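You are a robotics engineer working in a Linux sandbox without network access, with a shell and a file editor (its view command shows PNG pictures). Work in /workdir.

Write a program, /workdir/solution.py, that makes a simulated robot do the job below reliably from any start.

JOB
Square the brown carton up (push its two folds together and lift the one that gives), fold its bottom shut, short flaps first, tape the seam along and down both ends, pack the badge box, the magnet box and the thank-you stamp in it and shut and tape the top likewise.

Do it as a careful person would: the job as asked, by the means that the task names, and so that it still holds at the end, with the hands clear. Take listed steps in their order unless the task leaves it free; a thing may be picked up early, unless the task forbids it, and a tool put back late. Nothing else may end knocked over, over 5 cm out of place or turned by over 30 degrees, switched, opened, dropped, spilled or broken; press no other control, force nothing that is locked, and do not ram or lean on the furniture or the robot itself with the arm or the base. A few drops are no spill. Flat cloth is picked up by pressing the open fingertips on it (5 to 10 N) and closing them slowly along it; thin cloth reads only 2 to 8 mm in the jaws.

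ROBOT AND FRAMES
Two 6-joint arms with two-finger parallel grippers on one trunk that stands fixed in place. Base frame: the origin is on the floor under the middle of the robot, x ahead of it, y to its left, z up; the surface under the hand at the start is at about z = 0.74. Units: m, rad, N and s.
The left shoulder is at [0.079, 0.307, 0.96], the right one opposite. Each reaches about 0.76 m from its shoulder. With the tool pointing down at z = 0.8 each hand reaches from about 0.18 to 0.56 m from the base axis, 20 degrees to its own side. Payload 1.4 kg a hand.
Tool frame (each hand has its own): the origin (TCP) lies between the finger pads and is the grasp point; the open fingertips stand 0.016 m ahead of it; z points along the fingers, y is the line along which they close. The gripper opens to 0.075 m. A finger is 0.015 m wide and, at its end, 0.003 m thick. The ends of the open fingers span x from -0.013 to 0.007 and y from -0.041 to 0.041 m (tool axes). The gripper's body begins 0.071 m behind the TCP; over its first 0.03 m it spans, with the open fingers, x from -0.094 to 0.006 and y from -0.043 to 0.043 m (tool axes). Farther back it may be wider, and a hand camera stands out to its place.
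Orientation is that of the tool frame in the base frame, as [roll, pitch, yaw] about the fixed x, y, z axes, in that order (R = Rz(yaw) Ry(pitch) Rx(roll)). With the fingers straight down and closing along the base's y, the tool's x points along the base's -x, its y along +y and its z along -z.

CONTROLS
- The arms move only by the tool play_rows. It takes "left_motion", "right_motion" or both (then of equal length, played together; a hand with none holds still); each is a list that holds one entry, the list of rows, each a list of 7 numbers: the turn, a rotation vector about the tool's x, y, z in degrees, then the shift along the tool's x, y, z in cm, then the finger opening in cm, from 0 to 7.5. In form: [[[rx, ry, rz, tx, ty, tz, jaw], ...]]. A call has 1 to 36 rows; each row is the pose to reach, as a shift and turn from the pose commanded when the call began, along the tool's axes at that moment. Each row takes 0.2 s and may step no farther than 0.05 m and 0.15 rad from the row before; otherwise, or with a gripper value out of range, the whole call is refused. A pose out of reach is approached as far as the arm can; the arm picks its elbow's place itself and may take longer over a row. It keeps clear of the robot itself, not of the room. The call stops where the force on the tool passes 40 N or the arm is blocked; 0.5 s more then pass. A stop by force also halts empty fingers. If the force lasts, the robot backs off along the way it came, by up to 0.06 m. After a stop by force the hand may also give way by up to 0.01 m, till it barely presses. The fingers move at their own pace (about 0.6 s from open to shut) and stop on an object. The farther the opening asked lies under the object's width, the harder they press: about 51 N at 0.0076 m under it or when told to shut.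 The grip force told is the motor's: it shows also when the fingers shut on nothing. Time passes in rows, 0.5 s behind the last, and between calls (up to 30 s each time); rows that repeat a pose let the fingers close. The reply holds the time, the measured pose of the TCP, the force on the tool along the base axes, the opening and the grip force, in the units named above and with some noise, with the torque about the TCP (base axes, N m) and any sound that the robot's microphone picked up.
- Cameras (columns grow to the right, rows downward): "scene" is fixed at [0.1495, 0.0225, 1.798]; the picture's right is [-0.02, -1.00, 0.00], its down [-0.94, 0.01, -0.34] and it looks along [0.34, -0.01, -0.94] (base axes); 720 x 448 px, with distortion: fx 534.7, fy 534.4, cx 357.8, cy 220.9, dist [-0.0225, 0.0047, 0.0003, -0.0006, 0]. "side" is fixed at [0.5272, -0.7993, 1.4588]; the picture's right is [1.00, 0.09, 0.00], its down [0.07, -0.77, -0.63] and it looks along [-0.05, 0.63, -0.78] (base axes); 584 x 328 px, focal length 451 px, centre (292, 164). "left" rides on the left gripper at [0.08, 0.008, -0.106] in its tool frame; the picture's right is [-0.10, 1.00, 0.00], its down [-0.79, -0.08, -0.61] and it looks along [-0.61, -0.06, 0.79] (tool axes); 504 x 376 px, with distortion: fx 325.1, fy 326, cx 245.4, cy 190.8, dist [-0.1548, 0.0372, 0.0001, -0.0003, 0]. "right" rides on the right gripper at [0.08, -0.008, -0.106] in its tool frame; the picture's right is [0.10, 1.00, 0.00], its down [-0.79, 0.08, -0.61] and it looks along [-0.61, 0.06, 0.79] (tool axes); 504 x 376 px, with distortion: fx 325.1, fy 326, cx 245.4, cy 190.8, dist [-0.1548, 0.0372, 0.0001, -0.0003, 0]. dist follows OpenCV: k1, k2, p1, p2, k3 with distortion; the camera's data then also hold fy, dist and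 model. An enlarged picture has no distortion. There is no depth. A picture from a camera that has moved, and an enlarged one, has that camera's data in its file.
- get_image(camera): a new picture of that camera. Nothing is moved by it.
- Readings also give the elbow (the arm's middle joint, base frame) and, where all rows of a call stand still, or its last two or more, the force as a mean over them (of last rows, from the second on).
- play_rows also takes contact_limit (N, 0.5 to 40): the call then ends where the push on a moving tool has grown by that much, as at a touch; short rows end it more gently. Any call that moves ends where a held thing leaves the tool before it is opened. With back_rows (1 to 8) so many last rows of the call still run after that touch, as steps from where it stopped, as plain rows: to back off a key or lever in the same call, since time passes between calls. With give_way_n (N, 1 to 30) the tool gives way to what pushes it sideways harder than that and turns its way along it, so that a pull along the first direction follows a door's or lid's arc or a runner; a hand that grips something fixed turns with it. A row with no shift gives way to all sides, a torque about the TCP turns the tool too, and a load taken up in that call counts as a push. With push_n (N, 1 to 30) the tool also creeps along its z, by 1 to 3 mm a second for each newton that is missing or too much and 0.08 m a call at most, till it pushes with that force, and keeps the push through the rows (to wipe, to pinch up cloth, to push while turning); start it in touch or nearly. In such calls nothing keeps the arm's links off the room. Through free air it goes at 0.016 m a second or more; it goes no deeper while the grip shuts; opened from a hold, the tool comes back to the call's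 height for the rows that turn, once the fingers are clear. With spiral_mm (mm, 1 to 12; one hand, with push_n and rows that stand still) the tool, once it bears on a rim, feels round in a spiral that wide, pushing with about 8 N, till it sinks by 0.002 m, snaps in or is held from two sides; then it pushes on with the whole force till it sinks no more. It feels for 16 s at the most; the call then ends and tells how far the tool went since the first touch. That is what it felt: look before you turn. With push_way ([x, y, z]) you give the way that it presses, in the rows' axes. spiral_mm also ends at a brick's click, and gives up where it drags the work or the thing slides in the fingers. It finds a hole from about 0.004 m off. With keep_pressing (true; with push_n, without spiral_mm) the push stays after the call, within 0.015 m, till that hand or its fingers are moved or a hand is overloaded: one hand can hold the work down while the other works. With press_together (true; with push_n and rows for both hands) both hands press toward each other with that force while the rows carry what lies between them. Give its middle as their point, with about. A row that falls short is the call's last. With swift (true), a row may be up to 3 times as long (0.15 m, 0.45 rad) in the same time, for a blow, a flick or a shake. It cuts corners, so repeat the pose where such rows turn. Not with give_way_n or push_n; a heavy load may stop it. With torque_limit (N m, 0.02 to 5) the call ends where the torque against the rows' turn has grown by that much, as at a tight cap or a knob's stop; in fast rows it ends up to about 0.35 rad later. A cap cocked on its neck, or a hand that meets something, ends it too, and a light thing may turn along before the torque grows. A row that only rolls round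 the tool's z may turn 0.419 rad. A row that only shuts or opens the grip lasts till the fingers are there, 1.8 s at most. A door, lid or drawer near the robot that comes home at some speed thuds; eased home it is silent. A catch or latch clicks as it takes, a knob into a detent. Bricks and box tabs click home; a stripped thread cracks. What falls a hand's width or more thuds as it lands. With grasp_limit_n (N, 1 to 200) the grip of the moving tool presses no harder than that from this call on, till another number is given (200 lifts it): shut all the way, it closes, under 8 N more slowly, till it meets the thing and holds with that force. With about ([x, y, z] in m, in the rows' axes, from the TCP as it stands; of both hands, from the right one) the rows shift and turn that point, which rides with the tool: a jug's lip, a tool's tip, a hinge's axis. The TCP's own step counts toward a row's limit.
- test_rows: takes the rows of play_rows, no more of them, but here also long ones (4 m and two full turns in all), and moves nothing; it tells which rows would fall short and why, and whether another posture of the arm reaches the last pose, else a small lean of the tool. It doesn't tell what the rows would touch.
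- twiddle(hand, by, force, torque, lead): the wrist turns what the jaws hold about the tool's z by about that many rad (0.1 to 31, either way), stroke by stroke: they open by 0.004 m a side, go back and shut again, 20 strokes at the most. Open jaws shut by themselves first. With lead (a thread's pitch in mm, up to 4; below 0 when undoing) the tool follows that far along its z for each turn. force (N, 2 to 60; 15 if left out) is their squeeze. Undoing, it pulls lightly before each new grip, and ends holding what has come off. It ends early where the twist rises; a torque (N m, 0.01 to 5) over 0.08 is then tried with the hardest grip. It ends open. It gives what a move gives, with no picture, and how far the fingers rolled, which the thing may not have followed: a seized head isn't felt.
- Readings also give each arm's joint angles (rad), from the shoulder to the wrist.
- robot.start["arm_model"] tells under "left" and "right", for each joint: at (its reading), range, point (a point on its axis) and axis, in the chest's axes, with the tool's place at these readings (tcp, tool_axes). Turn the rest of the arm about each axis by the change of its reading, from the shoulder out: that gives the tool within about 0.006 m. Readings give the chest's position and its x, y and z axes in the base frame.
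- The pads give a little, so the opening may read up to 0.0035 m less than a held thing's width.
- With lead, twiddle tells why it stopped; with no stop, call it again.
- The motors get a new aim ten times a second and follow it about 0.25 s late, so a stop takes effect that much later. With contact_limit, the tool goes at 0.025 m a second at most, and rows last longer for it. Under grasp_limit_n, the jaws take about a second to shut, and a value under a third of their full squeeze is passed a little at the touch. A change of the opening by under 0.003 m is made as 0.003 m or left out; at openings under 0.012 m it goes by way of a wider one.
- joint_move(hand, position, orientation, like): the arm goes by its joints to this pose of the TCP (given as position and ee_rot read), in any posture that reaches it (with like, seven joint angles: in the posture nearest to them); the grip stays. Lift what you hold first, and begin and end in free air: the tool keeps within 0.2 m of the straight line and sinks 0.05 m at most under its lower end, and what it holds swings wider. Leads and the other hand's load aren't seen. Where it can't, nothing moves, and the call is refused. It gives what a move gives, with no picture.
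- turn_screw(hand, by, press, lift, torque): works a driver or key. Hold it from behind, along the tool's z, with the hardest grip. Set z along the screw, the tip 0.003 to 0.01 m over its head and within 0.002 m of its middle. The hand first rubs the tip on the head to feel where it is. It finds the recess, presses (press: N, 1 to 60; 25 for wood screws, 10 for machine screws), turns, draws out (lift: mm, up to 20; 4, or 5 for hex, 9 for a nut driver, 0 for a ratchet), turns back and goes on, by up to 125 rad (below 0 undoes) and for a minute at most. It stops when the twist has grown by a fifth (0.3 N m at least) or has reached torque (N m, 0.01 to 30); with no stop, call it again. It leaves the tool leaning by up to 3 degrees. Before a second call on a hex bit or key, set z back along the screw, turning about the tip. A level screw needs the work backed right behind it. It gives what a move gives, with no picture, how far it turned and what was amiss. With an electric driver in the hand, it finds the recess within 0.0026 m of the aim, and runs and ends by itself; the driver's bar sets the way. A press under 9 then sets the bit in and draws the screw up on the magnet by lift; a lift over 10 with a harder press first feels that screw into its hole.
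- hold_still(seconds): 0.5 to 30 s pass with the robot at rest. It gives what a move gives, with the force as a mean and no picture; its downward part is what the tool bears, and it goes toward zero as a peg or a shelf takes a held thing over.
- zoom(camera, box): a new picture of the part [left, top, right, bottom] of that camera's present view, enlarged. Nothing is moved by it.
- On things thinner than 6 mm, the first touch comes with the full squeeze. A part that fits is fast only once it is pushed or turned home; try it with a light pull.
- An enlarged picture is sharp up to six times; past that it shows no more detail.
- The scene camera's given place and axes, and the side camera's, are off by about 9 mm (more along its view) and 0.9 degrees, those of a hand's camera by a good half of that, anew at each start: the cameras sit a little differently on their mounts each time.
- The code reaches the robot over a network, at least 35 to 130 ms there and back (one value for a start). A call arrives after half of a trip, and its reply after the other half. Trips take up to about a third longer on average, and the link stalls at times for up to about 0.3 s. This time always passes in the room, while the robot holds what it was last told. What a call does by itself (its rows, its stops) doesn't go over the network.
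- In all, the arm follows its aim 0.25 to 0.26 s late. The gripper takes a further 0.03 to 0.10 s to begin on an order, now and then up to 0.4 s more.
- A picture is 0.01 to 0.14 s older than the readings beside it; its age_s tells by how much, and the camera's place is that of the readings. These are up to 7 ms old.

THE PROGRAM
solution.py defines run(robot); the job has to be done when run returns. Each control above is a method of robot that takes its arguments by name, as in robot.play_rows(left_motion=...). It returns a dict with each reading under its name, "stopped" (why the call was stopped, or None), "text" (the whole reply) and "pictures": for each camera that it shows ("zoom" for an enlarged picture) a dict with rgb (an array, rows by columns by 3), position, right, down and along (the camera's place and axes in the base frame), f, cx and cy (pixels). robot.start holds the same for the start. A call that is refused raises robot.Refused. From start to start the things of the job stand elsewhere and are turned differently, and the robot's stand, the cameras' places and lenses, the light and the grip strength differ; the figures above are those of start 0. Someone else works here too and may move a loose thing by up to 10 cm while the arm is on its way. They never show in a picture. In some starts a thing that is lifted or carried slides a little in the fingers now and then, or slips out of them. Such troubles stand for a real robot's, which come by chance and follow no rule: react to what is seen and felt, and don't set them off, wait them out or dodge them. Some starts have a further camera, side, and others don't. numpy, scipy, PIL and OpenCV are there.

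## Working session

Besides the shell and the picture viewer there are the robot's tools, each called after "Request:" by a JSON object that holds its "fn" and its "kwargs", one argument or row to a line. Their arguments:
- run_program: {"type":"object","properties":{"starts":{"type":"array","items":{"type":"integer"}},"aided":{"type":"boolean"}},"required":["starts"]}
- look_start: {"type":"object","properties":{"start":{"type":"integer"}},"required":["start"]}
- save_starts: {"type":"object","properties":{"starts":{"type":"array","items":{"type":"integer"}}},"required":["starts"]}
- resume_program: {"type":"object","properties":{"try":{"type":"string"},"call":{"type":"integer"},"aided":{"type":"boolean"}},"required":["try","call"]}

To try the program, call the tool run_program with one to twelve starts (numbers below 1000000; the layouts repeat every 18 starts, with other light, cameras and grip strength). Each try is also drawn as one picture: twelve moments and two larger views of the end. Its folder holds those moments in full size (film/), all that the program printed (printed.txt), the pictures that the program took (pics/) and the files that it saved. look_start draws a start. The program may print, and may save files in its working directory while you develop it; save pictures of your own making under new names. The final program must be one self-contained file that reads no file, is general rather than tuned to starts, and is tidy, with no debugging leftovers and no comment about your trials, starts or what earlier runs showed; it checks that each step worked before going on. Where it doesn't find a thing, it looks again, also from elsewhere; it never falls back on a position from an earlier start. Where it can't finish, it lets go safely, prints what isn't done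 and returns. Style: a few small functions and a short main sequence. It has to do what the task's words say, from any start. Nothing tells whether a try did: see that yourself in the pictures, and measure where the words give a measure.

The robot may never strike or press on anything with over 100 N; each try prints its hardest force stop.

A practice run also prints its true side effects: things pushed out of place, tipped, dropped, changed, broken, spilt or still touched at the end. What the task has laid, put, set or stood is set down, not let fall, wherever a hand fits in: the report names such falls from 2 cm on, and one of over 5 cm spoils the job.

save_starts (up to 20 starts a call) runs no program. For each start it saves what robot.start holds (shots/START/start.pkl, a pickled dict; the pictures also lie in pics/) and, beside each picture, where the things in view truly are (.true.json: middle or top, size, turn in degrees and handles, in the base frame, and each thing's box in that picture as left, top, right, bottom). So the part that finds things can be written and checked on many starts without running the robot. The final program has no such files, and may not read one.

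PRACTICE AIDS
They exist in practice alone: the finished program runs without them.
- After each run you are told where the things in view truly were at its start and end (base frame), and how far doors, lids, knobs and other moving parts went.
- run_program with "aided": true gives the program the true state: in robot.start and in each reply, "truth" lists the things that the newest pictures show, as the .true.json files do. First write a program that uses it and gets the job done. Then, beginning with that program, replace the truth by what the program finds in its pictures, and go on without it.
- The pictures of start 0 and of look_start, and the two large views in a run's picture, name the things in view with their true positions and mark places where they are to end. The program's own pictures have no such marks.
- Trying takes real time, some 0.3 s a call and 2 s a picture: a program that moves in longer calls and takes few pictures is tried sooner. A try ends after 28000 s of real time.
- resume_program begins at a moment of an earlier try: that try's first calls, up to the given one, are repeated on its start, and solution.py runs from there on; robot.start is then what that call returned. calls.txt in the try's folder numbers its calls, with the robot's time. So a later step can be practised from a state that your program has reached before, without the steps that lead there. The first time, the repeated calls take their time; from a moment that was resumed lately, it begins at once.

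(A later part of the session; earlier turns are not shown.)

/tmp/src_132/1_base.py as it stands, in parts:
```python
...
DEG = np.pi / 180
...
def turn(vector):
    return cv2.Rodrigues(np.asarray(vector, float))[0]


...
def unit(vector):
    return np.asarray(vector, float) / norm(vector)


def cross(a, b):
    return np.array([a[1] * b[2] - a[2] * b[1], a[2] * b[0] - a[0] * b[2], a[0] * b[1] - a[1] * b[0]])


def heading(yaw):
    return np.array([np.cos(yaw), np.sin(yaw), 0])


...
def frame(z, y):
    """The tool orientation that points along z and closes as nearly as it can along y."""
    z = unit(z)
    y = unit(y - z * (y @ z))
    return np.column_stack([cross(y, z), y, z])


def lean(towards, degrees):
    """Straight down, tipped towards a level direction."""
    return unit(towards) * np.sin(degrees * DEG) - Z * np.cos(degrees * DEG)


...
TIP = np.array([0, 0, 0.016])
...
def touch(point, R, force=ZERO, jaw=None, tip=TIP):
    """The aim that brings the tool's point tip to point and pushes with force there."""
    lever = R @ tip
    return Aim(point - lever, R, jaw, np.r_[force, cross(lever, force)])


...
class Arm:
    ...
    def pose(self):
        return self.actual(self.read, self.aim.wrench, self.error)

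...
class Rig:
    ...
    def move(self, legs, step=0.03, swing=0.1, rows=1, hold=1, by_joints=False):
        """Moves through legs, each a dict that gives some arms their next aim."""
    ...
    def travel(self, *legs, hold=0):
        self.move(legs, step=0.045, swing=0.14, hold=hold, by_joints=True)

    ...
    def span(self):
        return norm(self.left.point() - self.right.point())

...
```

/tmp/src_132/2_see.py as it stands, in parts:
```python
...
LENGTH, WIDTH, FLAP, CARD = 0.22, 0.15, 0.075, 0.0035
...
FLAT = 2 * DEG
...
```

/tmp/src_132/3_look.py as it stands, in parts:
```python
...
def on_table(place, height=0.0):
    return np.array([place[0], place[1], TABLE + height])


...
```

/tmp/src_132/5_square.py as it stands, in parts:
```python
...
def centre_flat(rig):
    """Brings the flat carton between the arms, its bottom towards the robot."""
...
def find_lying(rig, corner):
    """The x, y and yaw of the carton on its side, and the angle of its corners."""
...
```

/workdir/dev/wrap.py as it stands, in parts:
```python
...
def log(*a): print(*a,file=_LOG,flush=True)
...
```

```bash
cd /workdir && sed -n 300,330p runs/133_start94/log.txt | cut -c1-170; cat src/2_see* | sed -n 1,200p
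```

```text
  lying [397.9 -56.1  -1.9   5.5] 1.0 [0.34, 0.61, 0.63, 1.0, 1.0] true 
#239 pic scene views_around
#240 pic scene find_flat
  flat [397.6 -56.4  -2. ] err [0 -1] 0.1
#241 364s bend_corners |l[399 164 835] e[-6 2 -7]2d F[-3 0 0] g0 |r[385 -274 854] e[-5 0 -3]1d F[-2 1 -1] g0 
#242 365s bend_corners |l[402 147 755] e[-3 1 -2]0d F[0 0 0] g0 |r[388 -259 771] e[-3 1 -1]0d F[1 0 1] g0 
#243 367s bend_corners |l[402 141 739] e[-3 1 0]1d F[-1 2 8] g0 |r[385 -257 738] e[-5 0 0]1d F[0 -2 7] g0 
  level [-0.002 -0.002]
#244 370s bend_corners |l[402 143 739] e[-3 1 0]1d F[0 0 4] g0 |r[386 -231 743] e[-5 1 -3]1d F[3 -3 -2] g0 
#245 371s folds_give |l[401 141 739] e[-4 -1 -1]1d F[-2 7 5] g0 |r[387 -232 743] e[-5 2 -3]1d F[2 -7 -1] g0 
  span 0.3732622557967185
#246 373s folds_give |l[400 142 736] e[-4 0 -3]2d F[-2 24 3] g0 |r[389 -230 762] e[-2 2 -2]1d F[0 -24 -1] g0 
#247 376s folds_give |l[401 143 737] e[-4 1 -3]2d F[3 22 -3] g0 |r[394 -225 802] e[2 -12 -4]2d F[-1 -21 1] g0 
  span 24 0.37317063171369924 0.37385739243163607
#248 379s folds_give |l[404 142 738] e[-1 0 -1]1d F[-2 5 4] g0 |r[390 -231 745] e[-2 3 -1]1d F[0 -6 0] g0 
  span 0.37380743565395946
#249 381s folds_give |l[403 143 736] e[-2 1 -3]2d F[-3 26 1] g0 |r[391 -229 763] e[-1 3 -1]1d F[-1 -28 0] g0 
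#250 383s folds_give |l[401 144 737] e[-4 2 -3]2d F[4 25 -3] g0 |r[399 -225 803] e[7 -12 -4]3d F[0 -26 2] g0 
  span 28 0.3732327849522024 0.37426263760157563
#251 386s folds_give |l[405 143 739] e[0 1 -1]0d F[-2 6 4] g0 |r[388 -231 745] e[-3 3 0]1d F[1 -5 1] g0 
  span 0.37377173555367593
#252 388s folds_give |l[404 144 736] e[-1 2 -4]2d F[-2 29 0] g0 |r[389 -229 762] e[-2 4 -2]1d F[-2 -29 -1] g0 
#253 391s folds_give |l[397 142 737] e[-7 0 -3]3d F[1 24 -3] g0 |r[407 -195 836] e[14 17 29]6d F[-2 -23 16] g0 
  span 30 0.3734988774367861 0.3510418865085455
#254 396s bend_corners |l[403 147 753] e[0 52 -137]0d F[2 2 -2] g0 |r[394 -58 860] e[-4 -8 -5]2d F[-4 -4 0] g0 
#255 400s bend_corners |l[402 107 876] e[-2 11 -13]3d F[-1 5 -3] g0 |r[391 -63 861] e[-7 -12 -4]4d F[-2 -5 1] g0 
#256 405s bend_corners |l[407 160 745] e[1 0 0]0d F[-2 0 2] g0 |r[394 -127 865] e[-1 -1 -3]1d F[3 1 0] g0 
#257 406s bend_corners |l[417 202 789] e[9 1 4]2d F[0 0 -1] g0 |r[397 -166 907] e[3 0 -1]1d F[0 0 -1] g0 
#258 409s rest 
#259 pic scene find_lying
  lying [409.    7.1  -4.4  90.3] 0.65 [0.04, 0.04, 0.58, 0.62, 0.63, 0.65] true C[408 17 818] el0 az86 W83 B-1/0/1/0 T0/0/1/0

# ---- seeing

CORNERS = np.array([[i, j, k] for i in (-1, 1) for j in (-1, 1) for k in (-1, 1)]) / 2
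EDGES = np.array([(a, a | b) for a in range(8) for b in (1, 2, 4) if not a & b])
SCENE_DOUBT = np.r_[0.01, 0.01, 0.02, [0.012] * 3]


def ramp(value, low, high):
    return np.clip((value - low) / (high - low), 0, 1).astype(np.float32)


class View:
    """A picture without distortion, its camera's pose, and its colours relative to the table's."""

    def __init__(self, picture, table=None):
        self.K = np.array([[picture['f'], 0, picture['cx']], [0, picture.get('fy', picture['f']), picture['cy']],
                           [0, 0, 1]])
        rgb = np.ascontiguousarray(picture['rgb'])
        if picture.get('dist') is not None:
            rgb = cv2.undistort(rgb, self.K, np.array(picture['dist'], float))
        u, _, v = np.linalg.svd(np.column_stack([picture['right'], picture['down'], picture['along']]))
        self.p, self.R = self.given = np.array(picture['position'], float), u @ v
        self.arm = None
        image = cv2.GaussianBlur(rgb.astype(np.float32), (0, 0), 0.8) + 4
        self.light = image.mean(2)
        warm = np.log(image[..., 0] / image[..., 2])
        green = np.log(image[..., 1] / np.sqrt(image[..., 0] * image[..., 2]))
        if table is None:
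            plain = (self.light > 50) & (np.abs(green) < 0.1) & (warm > -0.6)
            plain &= warm < np.percentile(warm[plain], 3) + 0.09
            table = np.median(warm[plain]), np.median(green[plain])
        self.table, self.warm, self.green = table, warm - table[0], green - table[1]

    def mask(self, colour):
        """How well each pixel fits a colour, from 0 to 1."""
        warm, green = self.warm, self.green
        if colour == 'table':
            return ramp(warm, 0.15, 0.09) * ramp(warm, -0.25, -0.15) * ramp(np.abs(green), 0.11, 0.08)
        if colour == 'brown':
            return ramp(warm, 0.42, 0.56) * ramp(np.abs(green), 0.25, 0.18)
        if colour == 'pink':
            return ramp(green, -0.1, -0.18)
        if colour == 'teal':
            return ramp(green, 0.09, 0.16) * ramp(warm, 0.15, 0)
        return np.maximum(self.mask('brown'), self.mask('teal'))

    def ride_on(self, arm):
        p, R = arm.chain(arm.read)[:2]
        self.arm, self.q, self.wrench = arm, arm.read, arm.aim.wrench
        self.mount = R.T @ (self.given[0] - p), R.T @ self.given[1]
        self.p, self.R = self.placed(arm.error)

    def placed(self, error):
        """The camera's true pose if the scene camera, or the arm it rides on, has this error."""
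        if self.arm is None:
            return self.given[0] + error[:3], turn(error[3:]) @ self.given[1]
        p, R = self.arm.actual(self.q, self.wrench, error)
        return p + R @ (self.mount[0] + error[18:21]), R @ turn(error[21:]) @ self.mount[1]

    def project(self, points, pose=None):
        p, R = pose or (self.p, self.R)
        ahead = (points - p) @ R
        return ahead[..., :2] / np.maximum(ahead[..., 2:], 0.01) * self.K[[0, 1], [0, 1]] + self.K[:2, 2]


def sample(image, pixels):
    pixels = pixels.astype(np.float32)
    return cv2.remap(image, pixels[..., 0], pixels[..., 1], cv2.INTER_LINEAR, borderValue=0)


def cuboid(centre, R, size):
    return centre + (CORNERS * size) @ R.T


def paint(shape, corners):
    """A mask of the boxes whose corners lie at these pixels."""
    mask = np.zeros(shape, np.uint8)
    for box in corners:
        cv2.fillConvexPoly(mask, cv2.convexHull(np.clip(box * 16, -2e6, 2e6).astype(np.int32)), 1, shift=4)
    return mask


def search(view, shape, colour, near, span, yaws, cell=0.003):
    """Slides the outline of shape(x, y, yaw) over a top view; returns the best score (2 at most) and its x, y, yaw."""
    boxes = shape(near[0], near[1], 0)
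    level = (boxes[..., 2].max() + TABLE) / 2
    half = int((np.linalg.norm(boxes[..., :2] - near[:2], axis=2).max() + boxes[..., 2].max() - TABLE) / cell) + 6
    steps = np.arange(-half - int(span / cell), half + int(span / cell) + 1) * cell
    grid = np.dstack([*np.meshgrid(near[0] + steps, near[1] + steps), np.full((len(steps),) * 2, level)])
    pixels = view.project(grid)
    table = sample(view.mask('table'), pixels)
    thing = cv2.morphologyEx(sample(view.mask(colour), pixels), cv2.MORPH_CLOSE, np.ones((13, 13))) * (1 - table)
    best = -np.inf, None
    for yaw in yaws:
        rays = shape(near[0], near[1], yaw) - view.p
        flat = view.p[:2] + rays[..., :2] * (level - view.p[2]) / rays[..., 2:]
        inside = paint((2 * half + 1,) * 2, (flat - near[:2]) / cell + half)
        ring = cv2.dilate(inside, np.ones((9, 9), np.uint8)) - inside
        template = (inside / inside.sum() - ring / ring.sum()).astype(np.float32)
        _, score, _, at = cv2.minMaxLoc(cv2.matchTemplate(thing - table, template, cv2.TM_CCORR))
        if score > best[0]:
            best = score, np.r_[near[:2] + steps[np.array(at) + half], yaw]
    return best


def outline(view, boxes, pose, gap):
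    """Points on the boxes' outline in the picture: which they are, their pixels and their outward normals."""
    corners = view.project(boxes, pose)
    height, width = view.warm.shape
    covered = paint((2 * height, 2 * width), 2 * corners + 0.5)
    lengths = np.linalg.norm(boxes[:, EDGES[:, 0]] - boxes[:, EDGES[:, 1]], axis=2).ravel()
    counts = np.ceil(lengths / gap - 0.6).astype(int)
    edge = np.repeat(np.arange(counts.size), counts)
    share = (np.arange(edge.size) - np.repeat(np.cumsum(counts) - counts, counts) + 0.5) / counts[edge]
    box, (start, end) = edge // 12, EDGES[edge % 12].T
    pixels = view.project(on_edges(boxes, box, start, end, share), pose)
    normals = (corners[box, end] - corners[box, start])[:, ::-1] * [1, -1]
    normals /= np.linalg.norm(normals, axis=1)[:, None] + 1e-9
    normals *= np.sign(((pixels - corners[box].mean(1)) * normals).sum(1))[:, None]
    keep = np.einsum('nkc,nc->nk', corners[box] - pixels[:, None], normals).max(1) < 0.05
    keep &= (pixels > 3).all(1) & (pixels < [width - 4, height - 4]).all(1)
    for distance in (1, 4):
        beyond = np.round(2 * (pixels + distance * normals) + 0.5).astype(int)
        keep &= covered[np.clip(beyond[:, 1], 0, 2 * height - 1), np.clip(beyond[:, 0], 0, 2 * width - 1)] == 0
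    return [part[keep] for part in (box, start, end, share)], pixels[keep], normals[keep]


def on_edges(boxes, box, start, end, share):
    return boxes[box, start] + share[:, None] * (boxes[box, end] - boxes[box, start])


def find_edges(thing, table, pixels, normals, reach):
    """Where the thing gives way to bare table, along each normal; and whether it does."""
    steps = np.arange(-int(reach) - 5, int(reach) + 6.0)
    inner, outer = (sample(mask, pixels[:, None] + steps[:, None] * normals[:, None]) for mask in (thing, table))
    inner, outer = (np.lib.stride_tricks.sliding_window_view(line, 11, 1) for line in (inner, outer))
    score = np.minimum(inner[..., :4].mean(2), outer[..., 7:].mean(2))
    best, each = np.argmax(score - 0.15 * np.abs(steps[5:-5]) / reach, 1), np.arange(len(pixels))
    offsets = steps[5:-5][best] + (inner - outer)[each, best].sum(1) / 2
    return pixels + offsets[:, None] * normals, score[each, best] > 0.5


Fit = namedtuple('Fit', 'x doubt seen matched')


def fit(views, shape, colour, guess, doubt, reaches=(0.02, 0.012, 0.006, 0.004, 0.003), poses=None, gap=0.007):
    """Fits the boxes shape(*x) to the outline in the views; with poses(x), all of x but three moves the cameras."""
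    guess, doubt, count = np.array(guess, float), np.array(doubt, float), 3 if poses else len(guess)
    poses = poses or (lambda x: [(view.p, view.R) for view in views])
    masks, x = [(view.mask(colour), view.mask('table')) for view in views], guess
    for reach in reaches:
        boxes, edges, total = shape(*x[:count]), [], 0
        for view, mask, pose in zip(views, masks, poses(x)):
            scale = norm(boxes.mean((0, 1)) - pose[0]) / view.K[0, 0]
            which, pixels, normals = outline(view, boxes, pose, gap)
            found, good = find_edges(*mask, pixels, normals, max(3, reach / scale)) if len(pixels) else (pixels, [])
            edges.append(([part[good] for part in which], found[good], scale * normals[good]))
            total += len(pixels)

        def misses(x):
            boxes = shape(*x[:count])
            return np.concatenate([((view.project(on_edges(boxes, *which), pose) - found) * normals).sum(1)
                                   for view, pose, (which, found, normals) in zip(views, poses(x), edges)])

        miss, change = misses(x), np.zeros(len(x))
        slopes = np.column_stack([(misses(x + 1e-3 * step) - miss) / 1e-3 for step in np.diag(doubt)])
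        for spread in np.geomspace(reach, reach / 4, 5):
            weights = 1 / (1 + ((miss + slopes @ change) / spread) ** 2) ** 2 / max(reach / 3, 0.002) ** 2
            certainty = slopes.T @ (weights[:, None] * slopes) + np.eye(len(x))
            change = np.linalg.solve(certainty, -slopes.T @ (weights * miss) - (x - guess) / doubt)
        x = x + change * doubt
    good = int((np.abs(miss + slopes @ change) < 0.002).sum())
    return Fit(x, doubt * np.sqrt(np.diag(np.linalg.inv(certainty))), good / max(total, 1), good / max(len(miss), 1))


# ---- the shapes of the things

LENGTH, WIDTH, FLAP, CARD = 0.22, 0.15, 0.075, 0.0035
LONG_WALL, SHORT_WALL = 0.101, 0.094
STRAIGHT, SHUT = np.zeros(4), np.radians([95, 95, 90, 90])
FLAT = 2 * DEG
Item = namedtuple('Item', 'name colour size')
MAGNET = Item('magnet box', 'teal', (0.085, 0.045, 0.035))
BADGE = Item('badge box', 'pink', (0.075, 0.05, 0.03))
STAMP = Item('thank-you stamp', 'brown', (0.06, 0.04, 0.025))
ITEMS = MAGNET, BADGE, STAMP


def carton(centre, R, corner=90 * DEG, lower=STRAIGHT, upper=STRAIGHT):
    """Walls and flaps as boxes. R's columns run along, across and up it; flaps go by walls +x, -x, +y, -y."""
    across, boxes = heading(corner), []
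    walls = ((LENGTH / 2 * X, across, cross(across, Z), WIDTH, SHORT_WALL),
             (-LENGTH / 2 * X, across, cross(Z, across), WIDTH, SHORT_WALL),
             (WIDTH / 2 * across, X, Y, LENGTH, LONG_WALL), (-WIDTH / 2 * across, X, -Y, LENGTH, LONG_WALL))
    for (middle, along, out, width, height), *folds in zip(walls, lower, upper):
        middle = middle + CARD / 2 * out
        boxes.append(cuboid(middle, np.column_stack([along, out, Z]), (width, CARD, height)))
        for end, fold in zip((-Z, Z), folds):
            flap = end * np.cos(fold) - out * np.sin(fold)
```

```bash
cd /workdir && grep -h "^  span [0-9][0-9] " runs/12[6-9]_*/log.txt runs/133_start{99,100,101}/log.txt | awk '{printf "%s %.4f %.4f | ", $2,$3,$4}'; echo; sed -n 60,140p dev/wrap.py; cat mk.py
```

```text
24 0.3714 0.3598 | 24 0.3671 0.3681 | 29 0.3683 0.3690 | 24 0.3661 0.3573 | 24 0.3642 0.3552 | 24 0.3738 0.3629 | 24 0.3701 0.3704 | 29 0.3704 0.3537 | 24 0.3684 0.3603 | 24 0.3720 0.3631 | 24 0.3707 0.3606 | 24 0.3704 0.3593 | 24 0.3651 0.3571 | 24 0.3674 0.3681 | 29 0.3675 0.3681 | 24 0.3665 0.3563 | 24 0.3673 0.3591 | 24 0.3702 0.3616 | 24 0.3666 0.3574 | 24 0.3678 0.3597 | 24 0.3670 0.3599 | 24 0.3685 0.3693 | 28 0.3685 0.3691 | 30 0.3684 0.3693 | 24 0.3682 0.3690 | 28 0.3683 0.3692 | 30 0.3678 0.3530 | 
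    C,a,u=true_box(); u=unit(u*[1,1,0]); u=u*np.sign(u[0]); return C+a*np.sign(a[2])*LONG_WALL/2,np.array([u,cross(Z,u),Z])
def note(kind,*a,**k):
    T=D['T']
    try:
        if not T: log('  '+kind,*[x for x in a if not isinstance(x,Fit)])
        elif kind=='cal':
            F=a[0]; log('  cal seen %.2f matched %.2f'%(F.seen,F.matched),'z',np.round(F.x[9:]/np.r_[ARM_DOUBT,ARM_DOUBT],1).tolist().__repr__().replace(', ',' '))
            tf=true_flat(T); D['gauge']=F.x[:3]-tf; D['gp']=np.r_[tf[:2],0]; log('  gauge',np.round(D['gauge']*[1000,1000,1/DEG],1))
        elif kind=='item' and a[1] is not None: t=T[a[0].replace('tape','teal tape')]; log('  item',a[0],mm(a[1][:2]),'err',mm(a[1][:2]-mine(t['centre'])[:2]),round(wrap((a[1][2]-D['gauge'][2])/DEG-t['yaw'],180)))
        elif kind=='flat': tf=true_flat(T); log('  flat',np.round(a[0]*[1000,1000,1/DEG],1),'err',mm(a[0][:2]-mine([*tf[:2],0])[:2]),round(wrap(a[0][2]-D['gauge'][2]-tf[2])/DEG,1))
        elif kind=='lying': log('  lying',np.round(a[0]*[1000,1000,1/DEG,1/DEG],1),round(a[1],2),a[2],'true',box_line())
        elif kind=='gun':
            gun,box=a[:2]; c,R=gun_true(gun); p,Rt=gun.arm.pose(); Rg=Rt@gun.R; C,A=true_rim(); P=c+R@ROLLER
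            log('  gun',*a[2:],'in hand',mm(Rg.T@(c+R@GUN_GRIP[0]-p-Rt@gun.p-Rg@GUN_GRIP[0])),np.round(turn_of(Rg.T@R)/DEG,1),'roller true',mm(A@(P-C)),'read',mm(np.array([box.u,box.v,Z])@(gun.roller()-box.c)),'al',round(np.arcsin(-R[2,0])/DEG),*(['dq',np.round((gun.arm.read-gun.arm.motors(gun.arm.aim)[0])/DEG,1),'q',ii(gun.arm.read/DEG),'F',ii(D['r']['right_ft_force'])] if globals().get('DQ') else []))
        elif kind=='box': log('  box',mm(a[0][:2]),ii(a[0][2:]/DEG),round(a[1],2),round(a[2],2),'true',box_line())
        else: log('  '+kind,*a)
    except KeyError: log('  '+kind,*a)
def run(robot):
    global RIG
    P=Proxy(robot); first=0
    if 'RESUME' in globals():
        d,state,name=pickle.loads(RESUME); D.update(d); D['pics']=[]; rig=Rig.__new__(Rig); rig.robot=P; rig.left,rig.right=rig.arms=Arm('left',1),Arm('right',-1)
        for a,st in zip(rig.arms,state.pop('arms')): a.__dict__.update(st); a.aim=Aim(*a.aim)
        v=View.__new__(View); v.__dict__.update(state.pop('scene')); v.warm=np.zeros(v.warm); rig.scene=v; rig.upright=False; rig.packed=[]; rig.flap_shift=ZERO; rig.short_flaps=95 if name.startswith(('fold_long_flaps','tape')) else 0; rig.__dict__.update(state); first=STEPS.index(name) if name in STEPS else 0
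    else: rig=Rig(P)
    RIG=rig; snaps={}
    def snap(name):
        st={k:v for k,v in rig.__dict__.items() if k not in('robot','left','right','arms','scene','heard')}; st['heard']=[]
        st['arms']=[{**{k:v for k,v in a.__dict__.items() if k!='home'},'aim':tuple(a.aim)} for a in rig.arms]
        st['scene']={**{k:getattr(rig.scene,k) for k in('K','p','R','given','table','arm')},'warm':rig.scene.warm.shape}
        snaps[name]=(D['n'],pickle.dumps(({k:D[k] for k in('n','T','gauge','gp','t')},st,name))); pickle.dump(snaps,open('snaps.pkl','wb')); pickle.dump(D['pics'],open('pics.pkl','wb'))
    try:
        for name in STEPS[first:]:
            snap(name); log(f"== {name} #{D['n']} {D['t']:.0f}s",box_line())
            if not attempt(rig,globals()[name.rstrip('0123456789')],globals().get('TRIES',7)): log('== FAILED',name); break
        else: snap('end'); log(f"== end #{D['n']} {D['t']:.0f}s",box_line())
    except Exception: log('== CRASH',traceback.format_exc())
    pickle.dump(D['pics'],open('pics.pkl','wb'))
#!/usr/bin/env python3
# mk.py [-r RUN[_startN] STEP] [-s "steps"] [-t tries] [extra files]
import sys,glob,pickle,os,argparse
a=argparse.ArgumentParser(); a.add_argument('-r',nargs=2); a.add_argument('-s'); a.add_argument('-u'); a.add_argument('-t',type=int); a.add_argument('files',nargs='*'); a=a.parse_args()
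src=''.join(open(f).read() for f in sorted(glob.glob('src/*.py'))+['dev/wrap.py']+a.files)
if a.s: src+='\nSTEPS=%r\n'%a.s.split()
if a.u: src+='\nSTEPS=STEPS[:STEPS.index(%r)+1]\n'%a.u
if a.t: src+='\nTRIES=%d\n'%a.t
if a.r:
    r,*st=a.r[0].split(':'); d=glob.glob('runs/%03d_start%s'%(int(r),st[0] if st else '*'))[0]; n,b=pickle.load(open(d+'/snaps.pkl','rb'))[a.r[1]]; src+='\nRESUME=%r\n'%b; print(os.path.basename(d),'call',n)
compile(src,'s','exec'); open('solution.py','w').write(src)
```

```bash
cd /workdir && cat src/1_base*
```

```text
"""Squares up a flat carton, folds and tapes its bottom, turns it over, packs it, and folds and tapes its top."""
from collections import namedtuple
from contextlib import suppress
from functools import partial
from itertools import product

import cv2
import numpy as np
from scipy.spatial.transform import Rotation

X, Y, Z = np.eye(3)
ZERO = np.zeros(3)
DEG = np.pi / 180
TABLE = 0.74


class Trouble(Exception):
    """A step did not go as planned."""


class OutOfReach(Trouble):
    """An arm has stopped short of where it was sent."""


def check(condition, trouble):
    if not condition:
        raise Trouble(trouble)


# ---- geometry

def turn(vector):
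    return cv2.Rodrigues(np.asarray(vector, float))[0]


def turn_of(R):
    return cv2.Rodrigues(R)[0].ravel()


def norm(vector):
    return float(np.linalg.norm(vector))


def unit(vector):
    return np.asarray(vector, float) / norm(vector)


def cross(a, b):
    return np.array([a[1] * b[2] - a[2] * b[1], a[2] * b[0] - a[0] * b[2], a[0] * b[1] - a[1] * b[0]])


def heading(yaw):
    return np.array([np.cos(yaw), np.sin(yaw), 0])


def wrap(angle, period=2 * np.pi):
    return (angle + period / 2) % period - period / 2


def frame(z, y):
    """The tool orientation that points along z and closes as nearly as it can along y."""
    z = unit(z)
    y = unit(y - z * (y @ z))
    return np.column_stack([cross(y, z), y, z])


def lean(towards, degrees):
    """Straight down, tipped towards a level direction."""
    return unit(towards) * np.sin(degrees * DEG) - Z * np.cos(degrees * DEG)


def between(a, b, share):
    return a[0] + (b[0] - a[0]) * share, a[1] @ turn(turn_of(a[1].T @ b[1]) * share)


# ---- the arms

Aim = namedtuple('Aim', 'p R jaw wrench', defaults=(None, np.zeros(6)))
OPEN = 0.075
TIP = np.array([0, 0, 0.016])
HAND_OUTLINE = np.array([[0.1, 0, -0.106], [-0.094, 0.043, -0.071], [-0.094, -0.043, -0.071], [0.006, 0.043, -0.071],
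                         [0.006, -0.043, -0.071], [-0.044, 0.04, -0.166], [-0.044, -0.04, -0.166]])
JOINT_LOW = np.array([-2.583, -1.536, 0.035, -1.536, 0.035, -2.059])
JOINT_HIGH = np.array([3.019, 2.059, 3.054, 1.536, 3.107, 2.059])
JOINT_STIFFNESS = np.array([80, 80, 80, 10, 10, 10])
JOINT_FRICTION = np.radians([0.3, 1.3, 1.0, 1.2, 0.95, 0.85])
JOINT_FLEX = np.radians([0.03, 0.05, 0.1, 0.35, 0.6, 1.3])
# How far an arm may differ from its readings: joint zeros, joint flex, shoulder place and turn, camera place and turn.
ARM_DOUBT = np.r_[np.radians([0.7, 1, 1, 3, 1.2, 2]), 0.5 * JOINT_FLEX, [0.008] * 3, [0.007] * 3, [0.004] * 3,
                  [0.006] * 3]
WRIST = np.array([0.044, 0, 0.1663])
FLANGE = turn(-90 * DEG * X)
UPPER_ARM, FOREARM, ELBOW_BEND = 0.264, np.hypot(0.06, 0.245), np.arctan2(0.06, 0.245)


def touch(point, R, force=ZERO, jaw=None, tip=TIP):
    """The aim that brings the tool's point tip to point and pushes with force there."""
    lever = R @ tip
    return Aim(point - lever, R, jaw, np.r_[force, cross(lever, force)])


def platform_room(p, R):
    """How far a hand is clear of the robot's platform, and the way that leads out of it."""
    points = p + HAND_OUTLINE @ R.T
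    rooms = np.column_stack([points[:, 0] - 0.173, np.abs(points[:, 1]) - 0.43, points[:, 2] - 0.869])
    tightest = rooms[rooms.max(1).argmin()]
    return tightest.max(), np.eye(3)[tightest.argmax()] * [1, np.sign(p[1]), 1]


class Arm:
    """One arm: its kinematics, how it truly deviates from them, and what it was last told."""

    def __init__(self, name, side):
        self.name, self.side = name, side
        self.mirror = np.diag([1.0, -side, 1.0])
        self.shoulder = np.array([0.06, 0.3 * side, 0.96])
        self.home = Aim(np.array([0.28, 0.38 * side, 1.06]), frame(lean(X, 25), Y))
        self.error = np.zeros(len(ARM_DOUBT))
        self.weight, self.weight_at, self.taken_from = 0.0, ZERO, None
        self.lead = np.zeros(6)
        self.read = self.sent = self.aim = self.gap = None

    def chain(self, q):
        """The ideal tool pose at these joint angles, with the joints' places and axes."""
        R = turn(q[0] * Z)
        places, axes = [ZERO, 0.02 * R[:, 0]], [Z] + [R[:, 1]] * 3
        for angle, link in zip(q[1:4], ([0, 0, UPPER_ARM], [-0.06, 0, 0.245], [0, 0, 0.074])):
            R = R @ turn(angle * Y)
            places.append(places[-1] + R @ link)
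        axes.append(R[:, 0])
        R = R @ turn(q[4] * X)
        axes.append(R[:, 1])
        R = self.mirror @ R @ turn(q[5] * Y) @ FLANGE @ self.mirror
        places = np.array(places + places[-1:]) @ self.mirror + self.shoulder
        return places[-1] + R @ WRIST, R, places, -self.side * np.array(axes) @ self.mirror

    def solve(self, p, R):
        """The ideal joint angles for a tool pose, and how far the arm is from full stretch, where it shakes."""
        w = self.mirror @ (p - R @ WRIST - self.shoulder)
        q1 = np.arctan2(w[1], w[0])
        M = turn(-q1 * Z) @ self.mirror @ R @ self.mirror
        q5, pitch = np.arccos(np.clip(M[1, 2], -1, 1)), (np.arctan2(M[0, 2], M[2, 2]) + 1) % (2 * np.pi) - 1
        M = (turn(pitch * Y) @ turn(q5 * X)).T @ M @ FLANGE.T
        out, up = np.hypot(w[0], w[1]) - 0.02 - 0.074 * np.sin(pitch), w[2] - 0.074 * np.cos(pitch)
        cosine = (out ** 2 + up ** 2 - UPPER_ARM ** 2 - FOREARM ** 2) / (2 * UPPER_ARM * FOREARM)
        bend = np.arccos(np.clip(cosine, -1, 1))
        q2 = np.arctan2(out, up) - np.arctan2(FOREARM * np.sin(bend), UPPER_ARM + FOREARM * np.cos(bend))
        q3 = bend + ELBOW_BEND
        q = np.array([q1, q2, q3, pitch - q2 - q3, q5, np.arctan2(M[0, 2], M[0, 0])])
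        return q, UPPER_ARM + FOREARM - np.hypot(out, up)

    def torques(self, q, wrench):
        """Joint torques from the arm's own weight, and those that carry its load and push with wrench."""
        p, R, places, axes = self.chain(q)
        centres = np.array([ZERO, (places[1] + places[2]) / 2, (places[2] + places[3]) / 2, (places[3] + places[4]) / 2,
                            places[4] + 0.02 * R[:, 2], p + R @ [-0.03, 0, -0.09]])
        weights = 9.81 * np.array([[0], [1.2], [1.0], [0.45], [0.4], [0.7]])
        levers = np.cumsum((weights * centres)[::-1], 0)[::-1] - np.cumsum(weights[::-1], 0)[::-1] * places
        force = wrench[:3] + self.weight * Z
        moment = wrench[3:] + cross(R @ self.weight_at, self.weight * Z)
        return (axes * np.cross(levers, -Z)).sum(1), (axes * (np.cross(p - places, force) + moment)).sum(1)

    def slack(self, q, wrench, error):
        """How far the links stand from the motors' angles."""
        own, work = self.torques(q, wrench)
        return error[:6] + (JOINT_FLEX + error[6:12]) * (own - work)

    def actual(self, q, wrench, error):
        """The true tool pose at these motor angles."""
        p, R = self.chain(q + self.slack(q, wrench, error))[:2]
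        tilt = turn(error[15:18])
        return self.shoulder + error[12:15] + tilt @ (p - self.shoulder), tilt @ R

    def motors(self, aim):
        """The motor angles that truly reach an aim, and the room left to the arm's limits."""
        tilt = turn(-self.error[15:18])
        q, reach = self.solve(self.shoulder + tilt @ (aim.p - self.shoulder - self.error[12:15]), tilt @ aim.R)
        q = q - self.slack(q, aim.wrench, self.error)
        return q, min((q - JOINT_LOW).min(), (JOINT_HIGH - q).min(), 20 * (reach - 0.009))

    def ease(self, aims, above=0.0):
        """How comfortably these aims can be reached, clear of the table and the robot's platform."""
        rooms = []
        for aim in aims:
            q, room = self.motors(aim)
            lowest = (aim.p + HAND_OUTLINE @ aim.R.T)[:, 2].min()
            rooms += [room, 8 * platform_room(*self.command(q, aim.wrench))[0], 8 * (lowest - TABLE - above)]
        return min(rooms)

    def easiest(self, plans, enough=0.15, least=-np.inf, above=0.0):
        """The first of these lists of aims that is easy enough, or else the easiest; None if all are too hard."""
        best = None
        for plan in plans:
            ease = self.ease(plan, above)
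            if ease > least:
                best, least = plan, ease
            if ease >= enough:
                break
        return best

    def reachable(self, aims):
        """The first of these aims that is within reach, or else the one that is most nearly so."""
        return max(aims, key=lambda aim: min(self.motors(aim)[1], 0))

    def above(self, aim, height):
        """An aim higher up; and nearer the shoulder, if the arm is stretched."""
        inwards = unit((self.shoulder - aim.p) * [1, 1, 0])
        return self.reachable(Aim(aim.p + height * (Z + slant * inwards), aim.R) for slant in (0, 0.6))

    def pose(self):
        return self.actual(self.read, self.aim.wrench, self.error)

    def point(self, tip=TIP):
        p, R = self.pose()
        return p + R @ tip

    def command(self, q, wrench):
        """The pose to ask for, so that the soft, sticky joints come to q and push with wrench."""
        q = q + self.lead + self.torques(q, wrench)[1] / JOINT_STIFFNESS
        return self.chain(np.clip(q, JOINT_LOW + 0.005, JOINT_HIGH - 0.005))[:2]

    def row(self, q, wrench, jaw):
        p, R = self.command(q, wrench)
        room, way_out = platform_room(p, R)
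        return p - min(room, 0) * way_out, R, jaw

    def rows_to(self, aim, step, swing):
        joints = np.abs(self.motors(aim)[0] - self.motors(self.aim)[0]).max()
        angle = norm(turn_of(self.aim.R.T @ aim.R))
        return int(np.ceil(max(norm(aim.p - self.aim.p) / step, angle / swing, joints / 0.2)))

    def track(self, aim, count, by_joints):
        """The rows that lead to an aim, each a little ahead of the joints' friction."""
        start, aim = self.aim, aim._replace(jaw=self.aim.jaw if aim.jaw is None else aim.jaw)
        first = previous = self.motors(start)[0]
        last, rows = self.motors(aim)[0], []
        for share in np.arange(1, count + 1) / count:
            wrench = start.wrench + (aim.wrench - start.wrench) * share
            q, room = self.motors(Aim(*between(start, aim, share), None, wrench))
            if by_joints or room < -0.05 or np.abs(q - previous).max() > 0.6:
                q = first + (last - first) * share
            self.lead = np.clip(self.lead + 6 * (q - previous), np.minimum(self.lead, -JOINT_FRICTION),
                                np.maximum(self.lead, JOINT_FRICTION))
            rows.append(self.row(q, wrench, aim.jaw))
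            previous = q
        self.aim = aim
        return rows

    def nudge(self):
        """Rows that take out what the joints' friction has left of the way to the aim."""
        q = self.motors(self.aim)[0]
        miss = q - self.read
        pull = self.lead + miss
        lead = np.where((pull * miss > 0) & (np.abs(pull) > 0.7 * JOINT_FRICTION), pull,
                        0.9 * JOINT_FRICTION * np.sign(miss))
        self.lead = np.where(np.abs(miss) > 0.12 * JOINT_FRICTION, lead, self.lead)
        return [self.row(q, self.aim.wrench, self.aim.jaw)] * 2

    def forget_aim(self):
        """Takes the place where the arm stands as its aim."""
        self.sent, self.lead = self.chain(self.read)[:2], np.zeros(6)
        self.aim = Aim(*self.actual(self.read, np.zeros(6), self.error), self.aim.jaw if self.aim else self.gap)


class Rig:
    """The robot's two arms and its cameras, and what is known of the things on the table."""

    def __init__(self, robot):
        self.robot = robot
        self.left, self.right = self.arms = Arm('left', 1), Arm('right', -1)
        self.scene_error = np.zeros(6)
        self.table_colour, self.heard, self.places = {}, [], {}
        self.upright, self.short_flaps, self.flap_shift, self.packed = False, 0, ZERO, []
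        self.scene = View(robot.start['pictures']['scene'])
        self.take_in(robot.start)
        for arm in self.arms:
            arm.forget_aim()

    def take_in(self, reply):
        for arm in self.arms:
            R = Rotation.from_euler('xyz', reply[arm.name + '_ee_rot']).as_matrix()
            joints = np.array(reply[arm.name + '_joint angles'])[[0, 1, 3, 4, 5, 6]]
            solved = arm.solve(np.array(reply[arm.name + '_position']), R)[0]
            arm.read = solved if np.abs(solved - joints).max() < 0.006 else joints
            arm.gap = reply[arm.name + '_finger_gap']
        self.heard.append(str(reply.get('heard', '')))

    def send(self, plan, **options):
        """Plays rows of (position, orientation, jaw) for each arm in plan."""
        rows, last = {arm: [] for arm in plan}, {arm: arm.sent for arm in plan}
        for goals in zip(*plan.values()):
            count = 1 + int(max(max(norm(p - last[arm][0]) / 0.048, norm(turn_of(last[arm][1].T @ R)) / 0.145)
                                for arm, (p, R, _) in zip(plan, goals)))
            for arm, goal in zip(plan, goals):
                rows[arm] += [(*between(last[arm], goal, (i + 1) / count), goal[2]) for i in range(count)]
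                last[arm] = goal
        total = len(next(iter(rows.values())))
        for part in np.array_split(np.arange(total), -(-total // 36)):
            motions = {}
            for arm in plan:
                p0, R0 = arm.sent
                motions[arm.name + '_motion'] = [[
                    np.r_[turn_of(R0.T @ R) / DEG, 100 * R0.T @ (p - p0), np.clip(100 * jaw, 0, 7.5)].tolist()
                    for p, R, jaw in rows[arm][part[0]:part[-1] + 1]]]
                arm.sent = rows[arm][part[-1]][:2]
            reply = self.robot.play_rows(**motions, **options)
            self.take_in(reply)
            short = next((key for key in reply if 'out of reach' in key), None)
            if reply['stopped'] or short:
                for arm in self.arms if reply['stopped'] else plan:
                    arm.forget_aim()
                    with suppress(self.robot.Refused):
                        self.swing(arm, arm.aim)
                raise Trouble(reply['stopped']) if reply['stopped'] else OutOfReach(short)

    def move(self, legs, step=0.03, swing=0.1, rows=1, hold=1, by_joints=False):
        """Moves through legs, each a dict that gives some arms their next aim."""
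        plan = {arm: [] for leg in legs for arm in leg}
        for leg in legs:
            count = max(rows, *(arm.rows_to(aim, step, swing) for arm, aim in leg.items()))
            for arm in plan:
                plan[arm] += arm.track(leg.get(arm, arm.aim), count, by_joints)
        self.send({arm: rows + rows[-1:] * hold for arm, rows in plan.items()})

    def go(self, arm, *aims, **pace):
        self.move([{arm: aim} for aim in aims], **pace)

    def travel(self, *legs, hold=0):
        self.move(legs, step=0.045, swing=0.14, hold=hold, by_joints=True)

    def swing(self, arm, aim):
        """Lets the robot find its own way through free air; this also renews what the arm was last told."""
        q, arm.lead = arm.motors(aim)[0], np.zeros(6)
        p, R = arm.command(q, aim.wrench)
        reply = self.robot.joint_move(hand=arm.name, position=p.tolist(), like=np.insert(q, 2, 0).tolist(),
                                      orientation=Rotation.from_matrix(R).as_euler('xyz').tolist())
        arm.sent, arm.aim = (p, R), aim._replace(jaw=arm.aim.jaw)
        self.take_in(reply)

    def withdraw(self):
        """Stops pushing, and lifts the hands clear of whatever they were at."""
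        poses = {arm: arm.pose() for arm in self.arms if norm(arm.aim.p - arm.home.p) > 0.01}
        height = max([0.02] + [0.98 - p[2] for p, _ in poses.values()])
        for back, up in ((0, 0), (0.02, 0.02), (0.02, height)) if poses else ():
            with suppress(Trouble):
                self.move([{arm: Aim(p - back * R[:, 2] + up * Z, R) for arm, (p, R) in poses.items()}], rows=3)

    def shift(self, shifts, **pace):
        """Moves arms by so much from their aims, pushing no more."""
        self.move([{arm: Aim(arm.aim.p + by, arm.aim.R) for arm, by in shifts.items()}], **{'hold': 0, **pace})

    def grip(self, arms, jaw, rows=3, **options):
        for arm in arms:
            arm.aim = arm.aim._replace(jaw=jaw)
        for _ in range(2):
            with suppress(OutOfReach):
                return self.send({arm: [(*arm.sent, jaw)] * rows for arm in arms}, **options)

    def settle(self, arms, tolerance=0.002):
        for _ in range(2):
            plan = {arm: arm.nudge() for arm in arms
                    if norm(arm.pose()[0] - arm.aim.p) > tolerance and arm.motors(arm.aim)[1] > -0.15}
            if plan:
                self.send(plan)

    def span(self):
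        return norm(self.left.point() - self.right.point())

    def rest(self):
        """Brings the hands up and aside, out of the scene camera's way."""
        leg = {arm: arm.home for arm in self.arms if norm(arm.aim.p - arm.home.p) > 0.01}
        if leg:
            self.travel(leg)

    def look(self, arm):
        """A picture from a hand's camera."""
        view = View(self.robot.get_image(camera=arm.name)['pictures'][arm.name], self.table_colour.get(arm.name))
        self.table_colour[arm.name] = view.table
        view.ride_on(arm)
        return view

    def overview(self, point=None, size=0.5):
        """A picture from the scene camera, enlarged around point if one is given."""
        if point is None:
            picture = self.robot.get_image(camera='scene')['pictures']['scene']
        else:
            middle, half = self.scene.project(point), self.scene.K[0, 0] * size / 2 / norm(point - self.scene.p)
            box = np.clip([middle - half, middle + half], 0, self.scene.warm.shape[::-1]).ravel()
            picture = self.robot.zoom(camera='scene', box=[int(edge) for edge in box])['pictures']['zoom']
        view = View(picture, self.scene.table)
        view.p, view.R = view.placed(self.scene_error)
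        return view
```

```bash
cd /workdir && sed -n 1,58p dev/wrap.py | cut -c1-260
```

```text
import pickle,inspect,traceback,sys
np.set_printoptions(precision=3,suppress=True,linewidth=220)
_LOG=open('log.txt','w'); D=dict(n=0,T={},gauge=np.zeros(3),gp=np.zeros(3),pics=[],notes=[],t=0); RIG=None
def log(*a): print(*a,file=_LOG,flush=True)
def mm(v): return '['+' '.join(str(int(round(1000*x))) for x in v)+']'
def ii(v): return '['+' '.join(str(int(round(x))) for x in v)+']'
def mine(p): return D['gp']+[*D['gauge'][:2],0]+turn(D['gauge'][2]*Z)@(np.array(p)-D['gp'])
def true_flat(T):
    P=[];Q=[]
    for k,q in(('c',(-0.075,0)),('c back wall',(0.075,0)),('c back top flap',(0.075,0.0888)),('c back bottom flap',(0.075,-0.0888)),('c front top flap',(-0.075,0.0888)),('c front bottom flap',(-0.075,-0.0888))):
        if k in T: P.append(T[k]['centre'][:2]); Q.append((q[1],-q[0]))
    P=np.array(P);Q=np.array(Q); zp=(P-P.mean(0))@[1,1j]; zq=(Q-Q.mean(0))@[1,1j]; yaw=np.angle((zp*zq.conj()).sum())
    return np.array((*(P.mean(0)-turn(yaw*Z)[:2,:2]@Q.mean(0)),yaw))
def true_box(T=None):
    T=T or D['T']; H2=np.array(T['c right wall']['pivot']); H4=np.array(T['c left wall']['pivot']); a=-unit(T['c left wall']['axis']); u=unit(next(T[k]['axis'] for k in('c front top flap','c back top flap','c front bottom flap','c back bottom flap','zz') if k 
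    return mine((H2+H4)/2),G@a,G@u
def box_line():
    T=D['T']
    try:
        C,a,u=true_box(); f=lambda e:'/'.join(str(int(round(T[f'c {w} {e} flap']['now']))) if f'c {w} {e} flap' in T else '?' for w in('left','right','front','back'))
        return f"C{mm(C)} el{np.degrees(np.arcsin(a[2])):.0f} az{wrap(np.arctan2(u[1],u[0]),np.pi)/DEG:.0f} W{T['c left wall']['now']:.0f} B{f('bottom')} T{f('top')}"
    except KeyError: return ''
class Proxy:
    def __init__(s,robot): s.r=robot; s.Refused=robot.Refused; s.start=robot.start; s.see(robot.start)
    def see(s,r):
        D['fresh']={t['name'].replace('brown carton','c').strip():t for t in r.get('truth',[])}; D['T'].update(D['fresh']); D['t']=r.get('time',D['t'])
    def __getattr__(s,name):
        def call(**k):
            r=getattr(s.r,name)(**k); D['n']+=1; s.see(r); D['r']=r
            who=[f.function for f in inspect.stack(0)[1:9] if f.function not in('send','move','go','travel','grip','shift','swing','settle','look','overview','attempt','f','run','<lambda>','<module>')]; D['who']=who[0] if who else ''
            if name in('get_image','zoom'): log(f"#{D['n']} pic {k['camera']} {D['who']}")
            else: D['pending']=name
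            return r
        return call
_take=Rig.take_in
def take_in(s,r):
    _take(s,r)
    if D.pop('pending',None) and s.left.aim:
        t=f"#{D['n']} {D['t']:.0f}s {D['who']}"
        for a in s.arms:
            if norm(a.aim.p-a.home.p)>0.01:
                p,R=a.pose(); t+=f" |{a.name[0]}{mm(a.point())} e{mm(p-a.aim.p)}{norm(turn_of(R.T@a.aim.R))/DEG:.0f}d F{ii(r[a.name+'_ft_force'])} g{a.gap*1000:.0f}"
                dq=a.read-a.motors(a.aim)[0]
                if np.abs(dq).max()>0.12 and not a.aim.wrench.any() or globals().get('QQ'): t+=f" q{ii(a.read/DEG)} dq{ii(dq/DEG)} sent{ii(a.solve(*a.sent)[0]/DEG)}"
        log(t,box_line(),*[f'{k}:{v}' for k,v in r.items() if k=='heard' or k=='stopped' and v or 'reach' in k or 'leant' in k])
Rig.take_in=take_in
def _wrap_view(fn):
    def f(s,*a,**k):
        v=fn(s,*a,**k); D['pics'].append(dict(n=D['n'],p=v.p,R=v.R,table=v.table,T=dict(D['T']),fresh=list(D['fresh']),who=D['who'],arms=[x.pose() for x in s.arms],gauge=(D['gauge'],D['gp']))); return v
    return f
Rig.look=_wrap_view(Rig.look); Rig.overview=_wrap_view(Rig.overview)
def gun_true(gun):
    from scipy.optimize import least_squares
    G=D['T']['teal tape gun']; c=np.array(G['centre']); Gz=turn(D['gauge'][2]*Z); R0=Gz.T@gun.arm.pose()[1]@gun.R
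    def res(w):
        R=turn(w)@R0; return np.r_[(R@[-0.0935,-0.017,0]-np.array(G['handles'][0])+c)/0.0005,wrap(np.arctan2(R[1,0],R[0,0])/DEG-G['yaw'],180)/0.3,(np.arccos(R[2,2])/DEG-G['tilt'])/0.3,w/0.3]
    return mine(c),Gz@turn(least_squares(res,np.zeros(3)).x)@R0
```

```bash
cd /workdir && cat > dev/x_sq.py <<'EOF'

def probe(rig):
    place = find_lying(rig, FLAT); place[:3] = centre_flat(rig)
    *_, yaw, corner = place
    up, left = heading(yaw), cross(Z, heading(yaw))
    pivot = on_table(place, CARD) + (WIDTH / 2 * np.cos(corner) - LENGTH / 2) * left
    level = np.zeros(2)
    def fingers(angle, force, gap=0.0, above=0.0, down=(0, 0), rl=22, ll=45):
        wall, floor = turn(-angle * up) @ -left, left
        tips = np.outer(level + above, Z) + np.outer(np.multiply(gap, [1, -1]), left) + pivot + [
            (LENGTH + 0.001) * floor, (WIDTH + 0.001) * wall]
        push = force * unit(tips[1] - tips[0])
        return {rig.left: touch(tips[0], frame(lean(-left, ll), left), push - down[0] * Z, 0, TIP - 0.0025 * Y),
                rig.right: touch(tips[1], frame(lean(left, rl), left), -push - down[1] * Z, 0, TIP + 0.0025 * Y)}
    def say(tag):
        T=D['T']; w=T['c left wall']; b=T['c back wall']
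        log('   >>',tag,'W',w['now'],'zL',round(w['centre'][2]*1000,1),'zB',round(b['centre'][2]*1000,1),'span',round(rig.span()*1000,1)); return w['now']>8
    rig.travel(fingers(corner, 0, 0.03, 0.1))
    rig.move([fingers(corner, 0, 0.015, 0.015)], step=0.02)
    gaps = 0.009, 0.012
    rig.move([fingers(FLAT, 0, gaps, (0.003, -0.0045)), fingers(FLAT, 0, gaps, (-0.002, -0.0095), (3, 3))], rows=2, hold=2)
    level += [arm.pose()[0][2] - arm.aim.p[2] - 0.002 for arm in rig.arms]
    pivot += 0.011 * left
    rig.move([fingers(FLAT, 0, (0, 0.021), 0, (2, 0)), fingers(FLAT, 1, (0, -0.002), 0, (2, 0))], step=0.005, rows=3)
    for name, seq in VARIANTS:
        rig.move([fingers(FLAT, 7, down=(2.5, 0))], step=0.008, rows=3, hold=2); say(name+' start')
        for a, f, k in seq:
            rig.move([fingers(a*DEG, f, **k)], step=0.008, rows=3, hold=2)
            if say(f'{name} {a} {f} {k}'): return
def K(rl=22, d=0, down=(2, 0), ll=45, l=0): return dict(rl=rl, above=np.array([l, -d])/1000, down=down, ll=ll)
F=24
VARIANTS=[
 ('edge22', [(9,F,K(down=(2.5,-0.7))),(16,F,K()),(30,F,K()),(45,F,K())]),
 ('usual', [(9,F,K(down=(2.5,-0.7))),(16,F,K(15,3)),(30,F,K(4,9)),(45,F,K(4,9)),(45,F,K(-6,9))]),
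 ('edge35', [(9,F,K(35,0,down=(2.5,-0.7))),(20,F,K(35)),(35,F,K(35))]),
 ('left30', [(9,F,K(down=(2.5,-0.7))),(16,F,K(15,3,ll=35)),(30,F,K(4,9,ll=25))]),
 ('left60', [(9,F,K(down=(2.5,-0.7))),(16,F,K(15,3,ll=52)),(30,F,K(4,9,ll=58))]),
]
EOF
./mk.py -r 133:94 square -s "probe" -t 1 dev/x_sq.py
```

```text
133_start94 call 95
```

Request:
{"fn": "resume_program", "kwargs": {
  "try": "133_start94",
  "call": 95,
  "aided": true
}}

```text
start 94: the program ran to its end; ended at 151 s after 26 calls; force stops 0; side effects: order carton is still touched; order carton right is still touched; order carton left is still touched; picture: runs/134_start94/film.png
truly, at the start (base frame, m): brown carton middle [0.392, -0.045, 0.742], turned -72.0 degrees; badge box middle [0.528, 0.114, 0.755], turned -4.0 degrees; brown carton inside top [0.35, -0.058, 0.818], turned -72.0 degrees; magnet box middle [0.347, 0.152, 0.757], turned -2.0 degrees; thank-you stamp middle [0.393, 0.279, 0.752], turned 84.0 degrees; brown carton left bottom flap middle [0.3, -0.037, 0.748], turned to 0.0 degrees (shut 90.0, open 0.0); brown carton front bottom flap middle [0.307, -0.072, 0.742], turned to 0.0 degrees (shut 90.0, open 0.0); brown carton left wall middle [0.381, -0.011, 0.748], turned to 2.0 degrees (shut 90.0, open 0.0); brown carton back bottom flap middle [0.353, -0.215, 0.751], turned to 0.0 degrees (shut 90.0, open 0.0); brown carton left top flap middle [0.462, 0.015, 0.748], turned to 0.0 degrees (shut 90.0, open 0.0); brown carton back wall middle [0.438, -0.188, 0.751], turned to 178.0 degrees (shut 90.0, open 0.0); brown carton front top flap middle [0.477, -0.018, 0.742], turned to 0.0 degrees (shut 90.0, open 0.0); brown carton back top flap middle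 [0.522, -0.16, 0.751], turned to 0.0 degrees (shut 90.0, open 0.0); leaflet middle [0.705, -0.039, 0.873], turned -91.0 degrees; teal tape gun middle [0.397, -0.436, 0.769], turned 2.0 degrees
truly, at the end (base frame, m): brown carton middle [0.414, -0.004, 0.746], turned -87.0 degrees; badge box middle [0.489, 0.328, 0.755], turned 0.0 degrees; brown carton inside top [0.37, -0.009, 0.822], turned -87.0 degrees; magnet box middle [0.391, 0.326, 0.757], turned 1.0 degrees; thank-you stamp middle [0.285, 0.323, 0.752], turned 1.0 degrees; brown carton left wall middle [0.41, 0.068, 0.816], turned to 60.3 degrees (shut 90.0, open 0.0); brown carton right wall middle [0.422, -0.155, 0.807], turned to 60.3 degrees (shut 90.0, open 0.0); brown carton left bottom flap middle [0.326, 0.064, 0.816], turned to -0.1 degrees (shut 90.0, open 0.0); brown carton back wall middle [0.418, -0.082, 0.877], turned to 119.7 degrees (shut 90.0, open 0.0); brown carton right bottom flap middle [0.337, -0.159, 0.806], turned to -0.0 degrees (shut 90.0, open 0.0); brown carton left top flap middle [0.495, 0.072, 0.816], turned to -0.1 degrees (shut 90.0, open 0.0); brown carton back bottom flap middle [0.329, -0.087, 0.877], turned to -0.1 degrees (shut 90.0, open 0.0); brown carton front bottom flap middle [0.325, -0.008, 0.746], turned to 0.5 degrees (shut 90.0, open 0.0); brown carton back top flap middle [0.507, -0.078, 0.877], turned to -0.0 degrees (shut 90.0, open 0.0); brown carton front top flap middle [0.503, 0.001, 0.746], turned to 0.3 degrees (shut 90.0, open 0.0); teal tape gun middle [0.397, -0.436, 0.769], turned 2.0 degrees
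truly, parts that move: brown carton left bottom flap turns from 90 (shut) to 0 (open) degrees: 0 at the start, -0.1 to 0 on the way, -0.1 at the end; brown carton front bottom flap turns from 90 (shut) to 0 (open) degrees: 0 at the start, 0 to 0.5 on the way, 0.5 at the end; brown carton left wall turns from 90 (shut) to 0 (open) degrees: 2 at the start, 2 to 60.3 on the way, 60.3 at the end; brown carton back bottom flap turns from 90 (shut) to 0 (open) degrees: 0 at the start, -0.1 to 0 on the way, -0.1 at the end; brown carton left top flap turns from 90 (shut) to 0 (open) degrees: 0 at the start, -0.1 to 0 on the way, -0.1 at the end; brown carton back wall turns from 90 (shut) to 0 (open) degrees: 178 at the start, 119.7 to 178 on the way, 119.7 at the end; brown carton front top flap turns from 90 (shut) to 0 (open) degrees: 0 at the start, 0 to 0.4 on the way, 0.3 at the end; brown carton back top flap turns from 90 (shut) to 0 (open) degrees: 0 at the start, 0 to 0 on the way, -0 at the end
```

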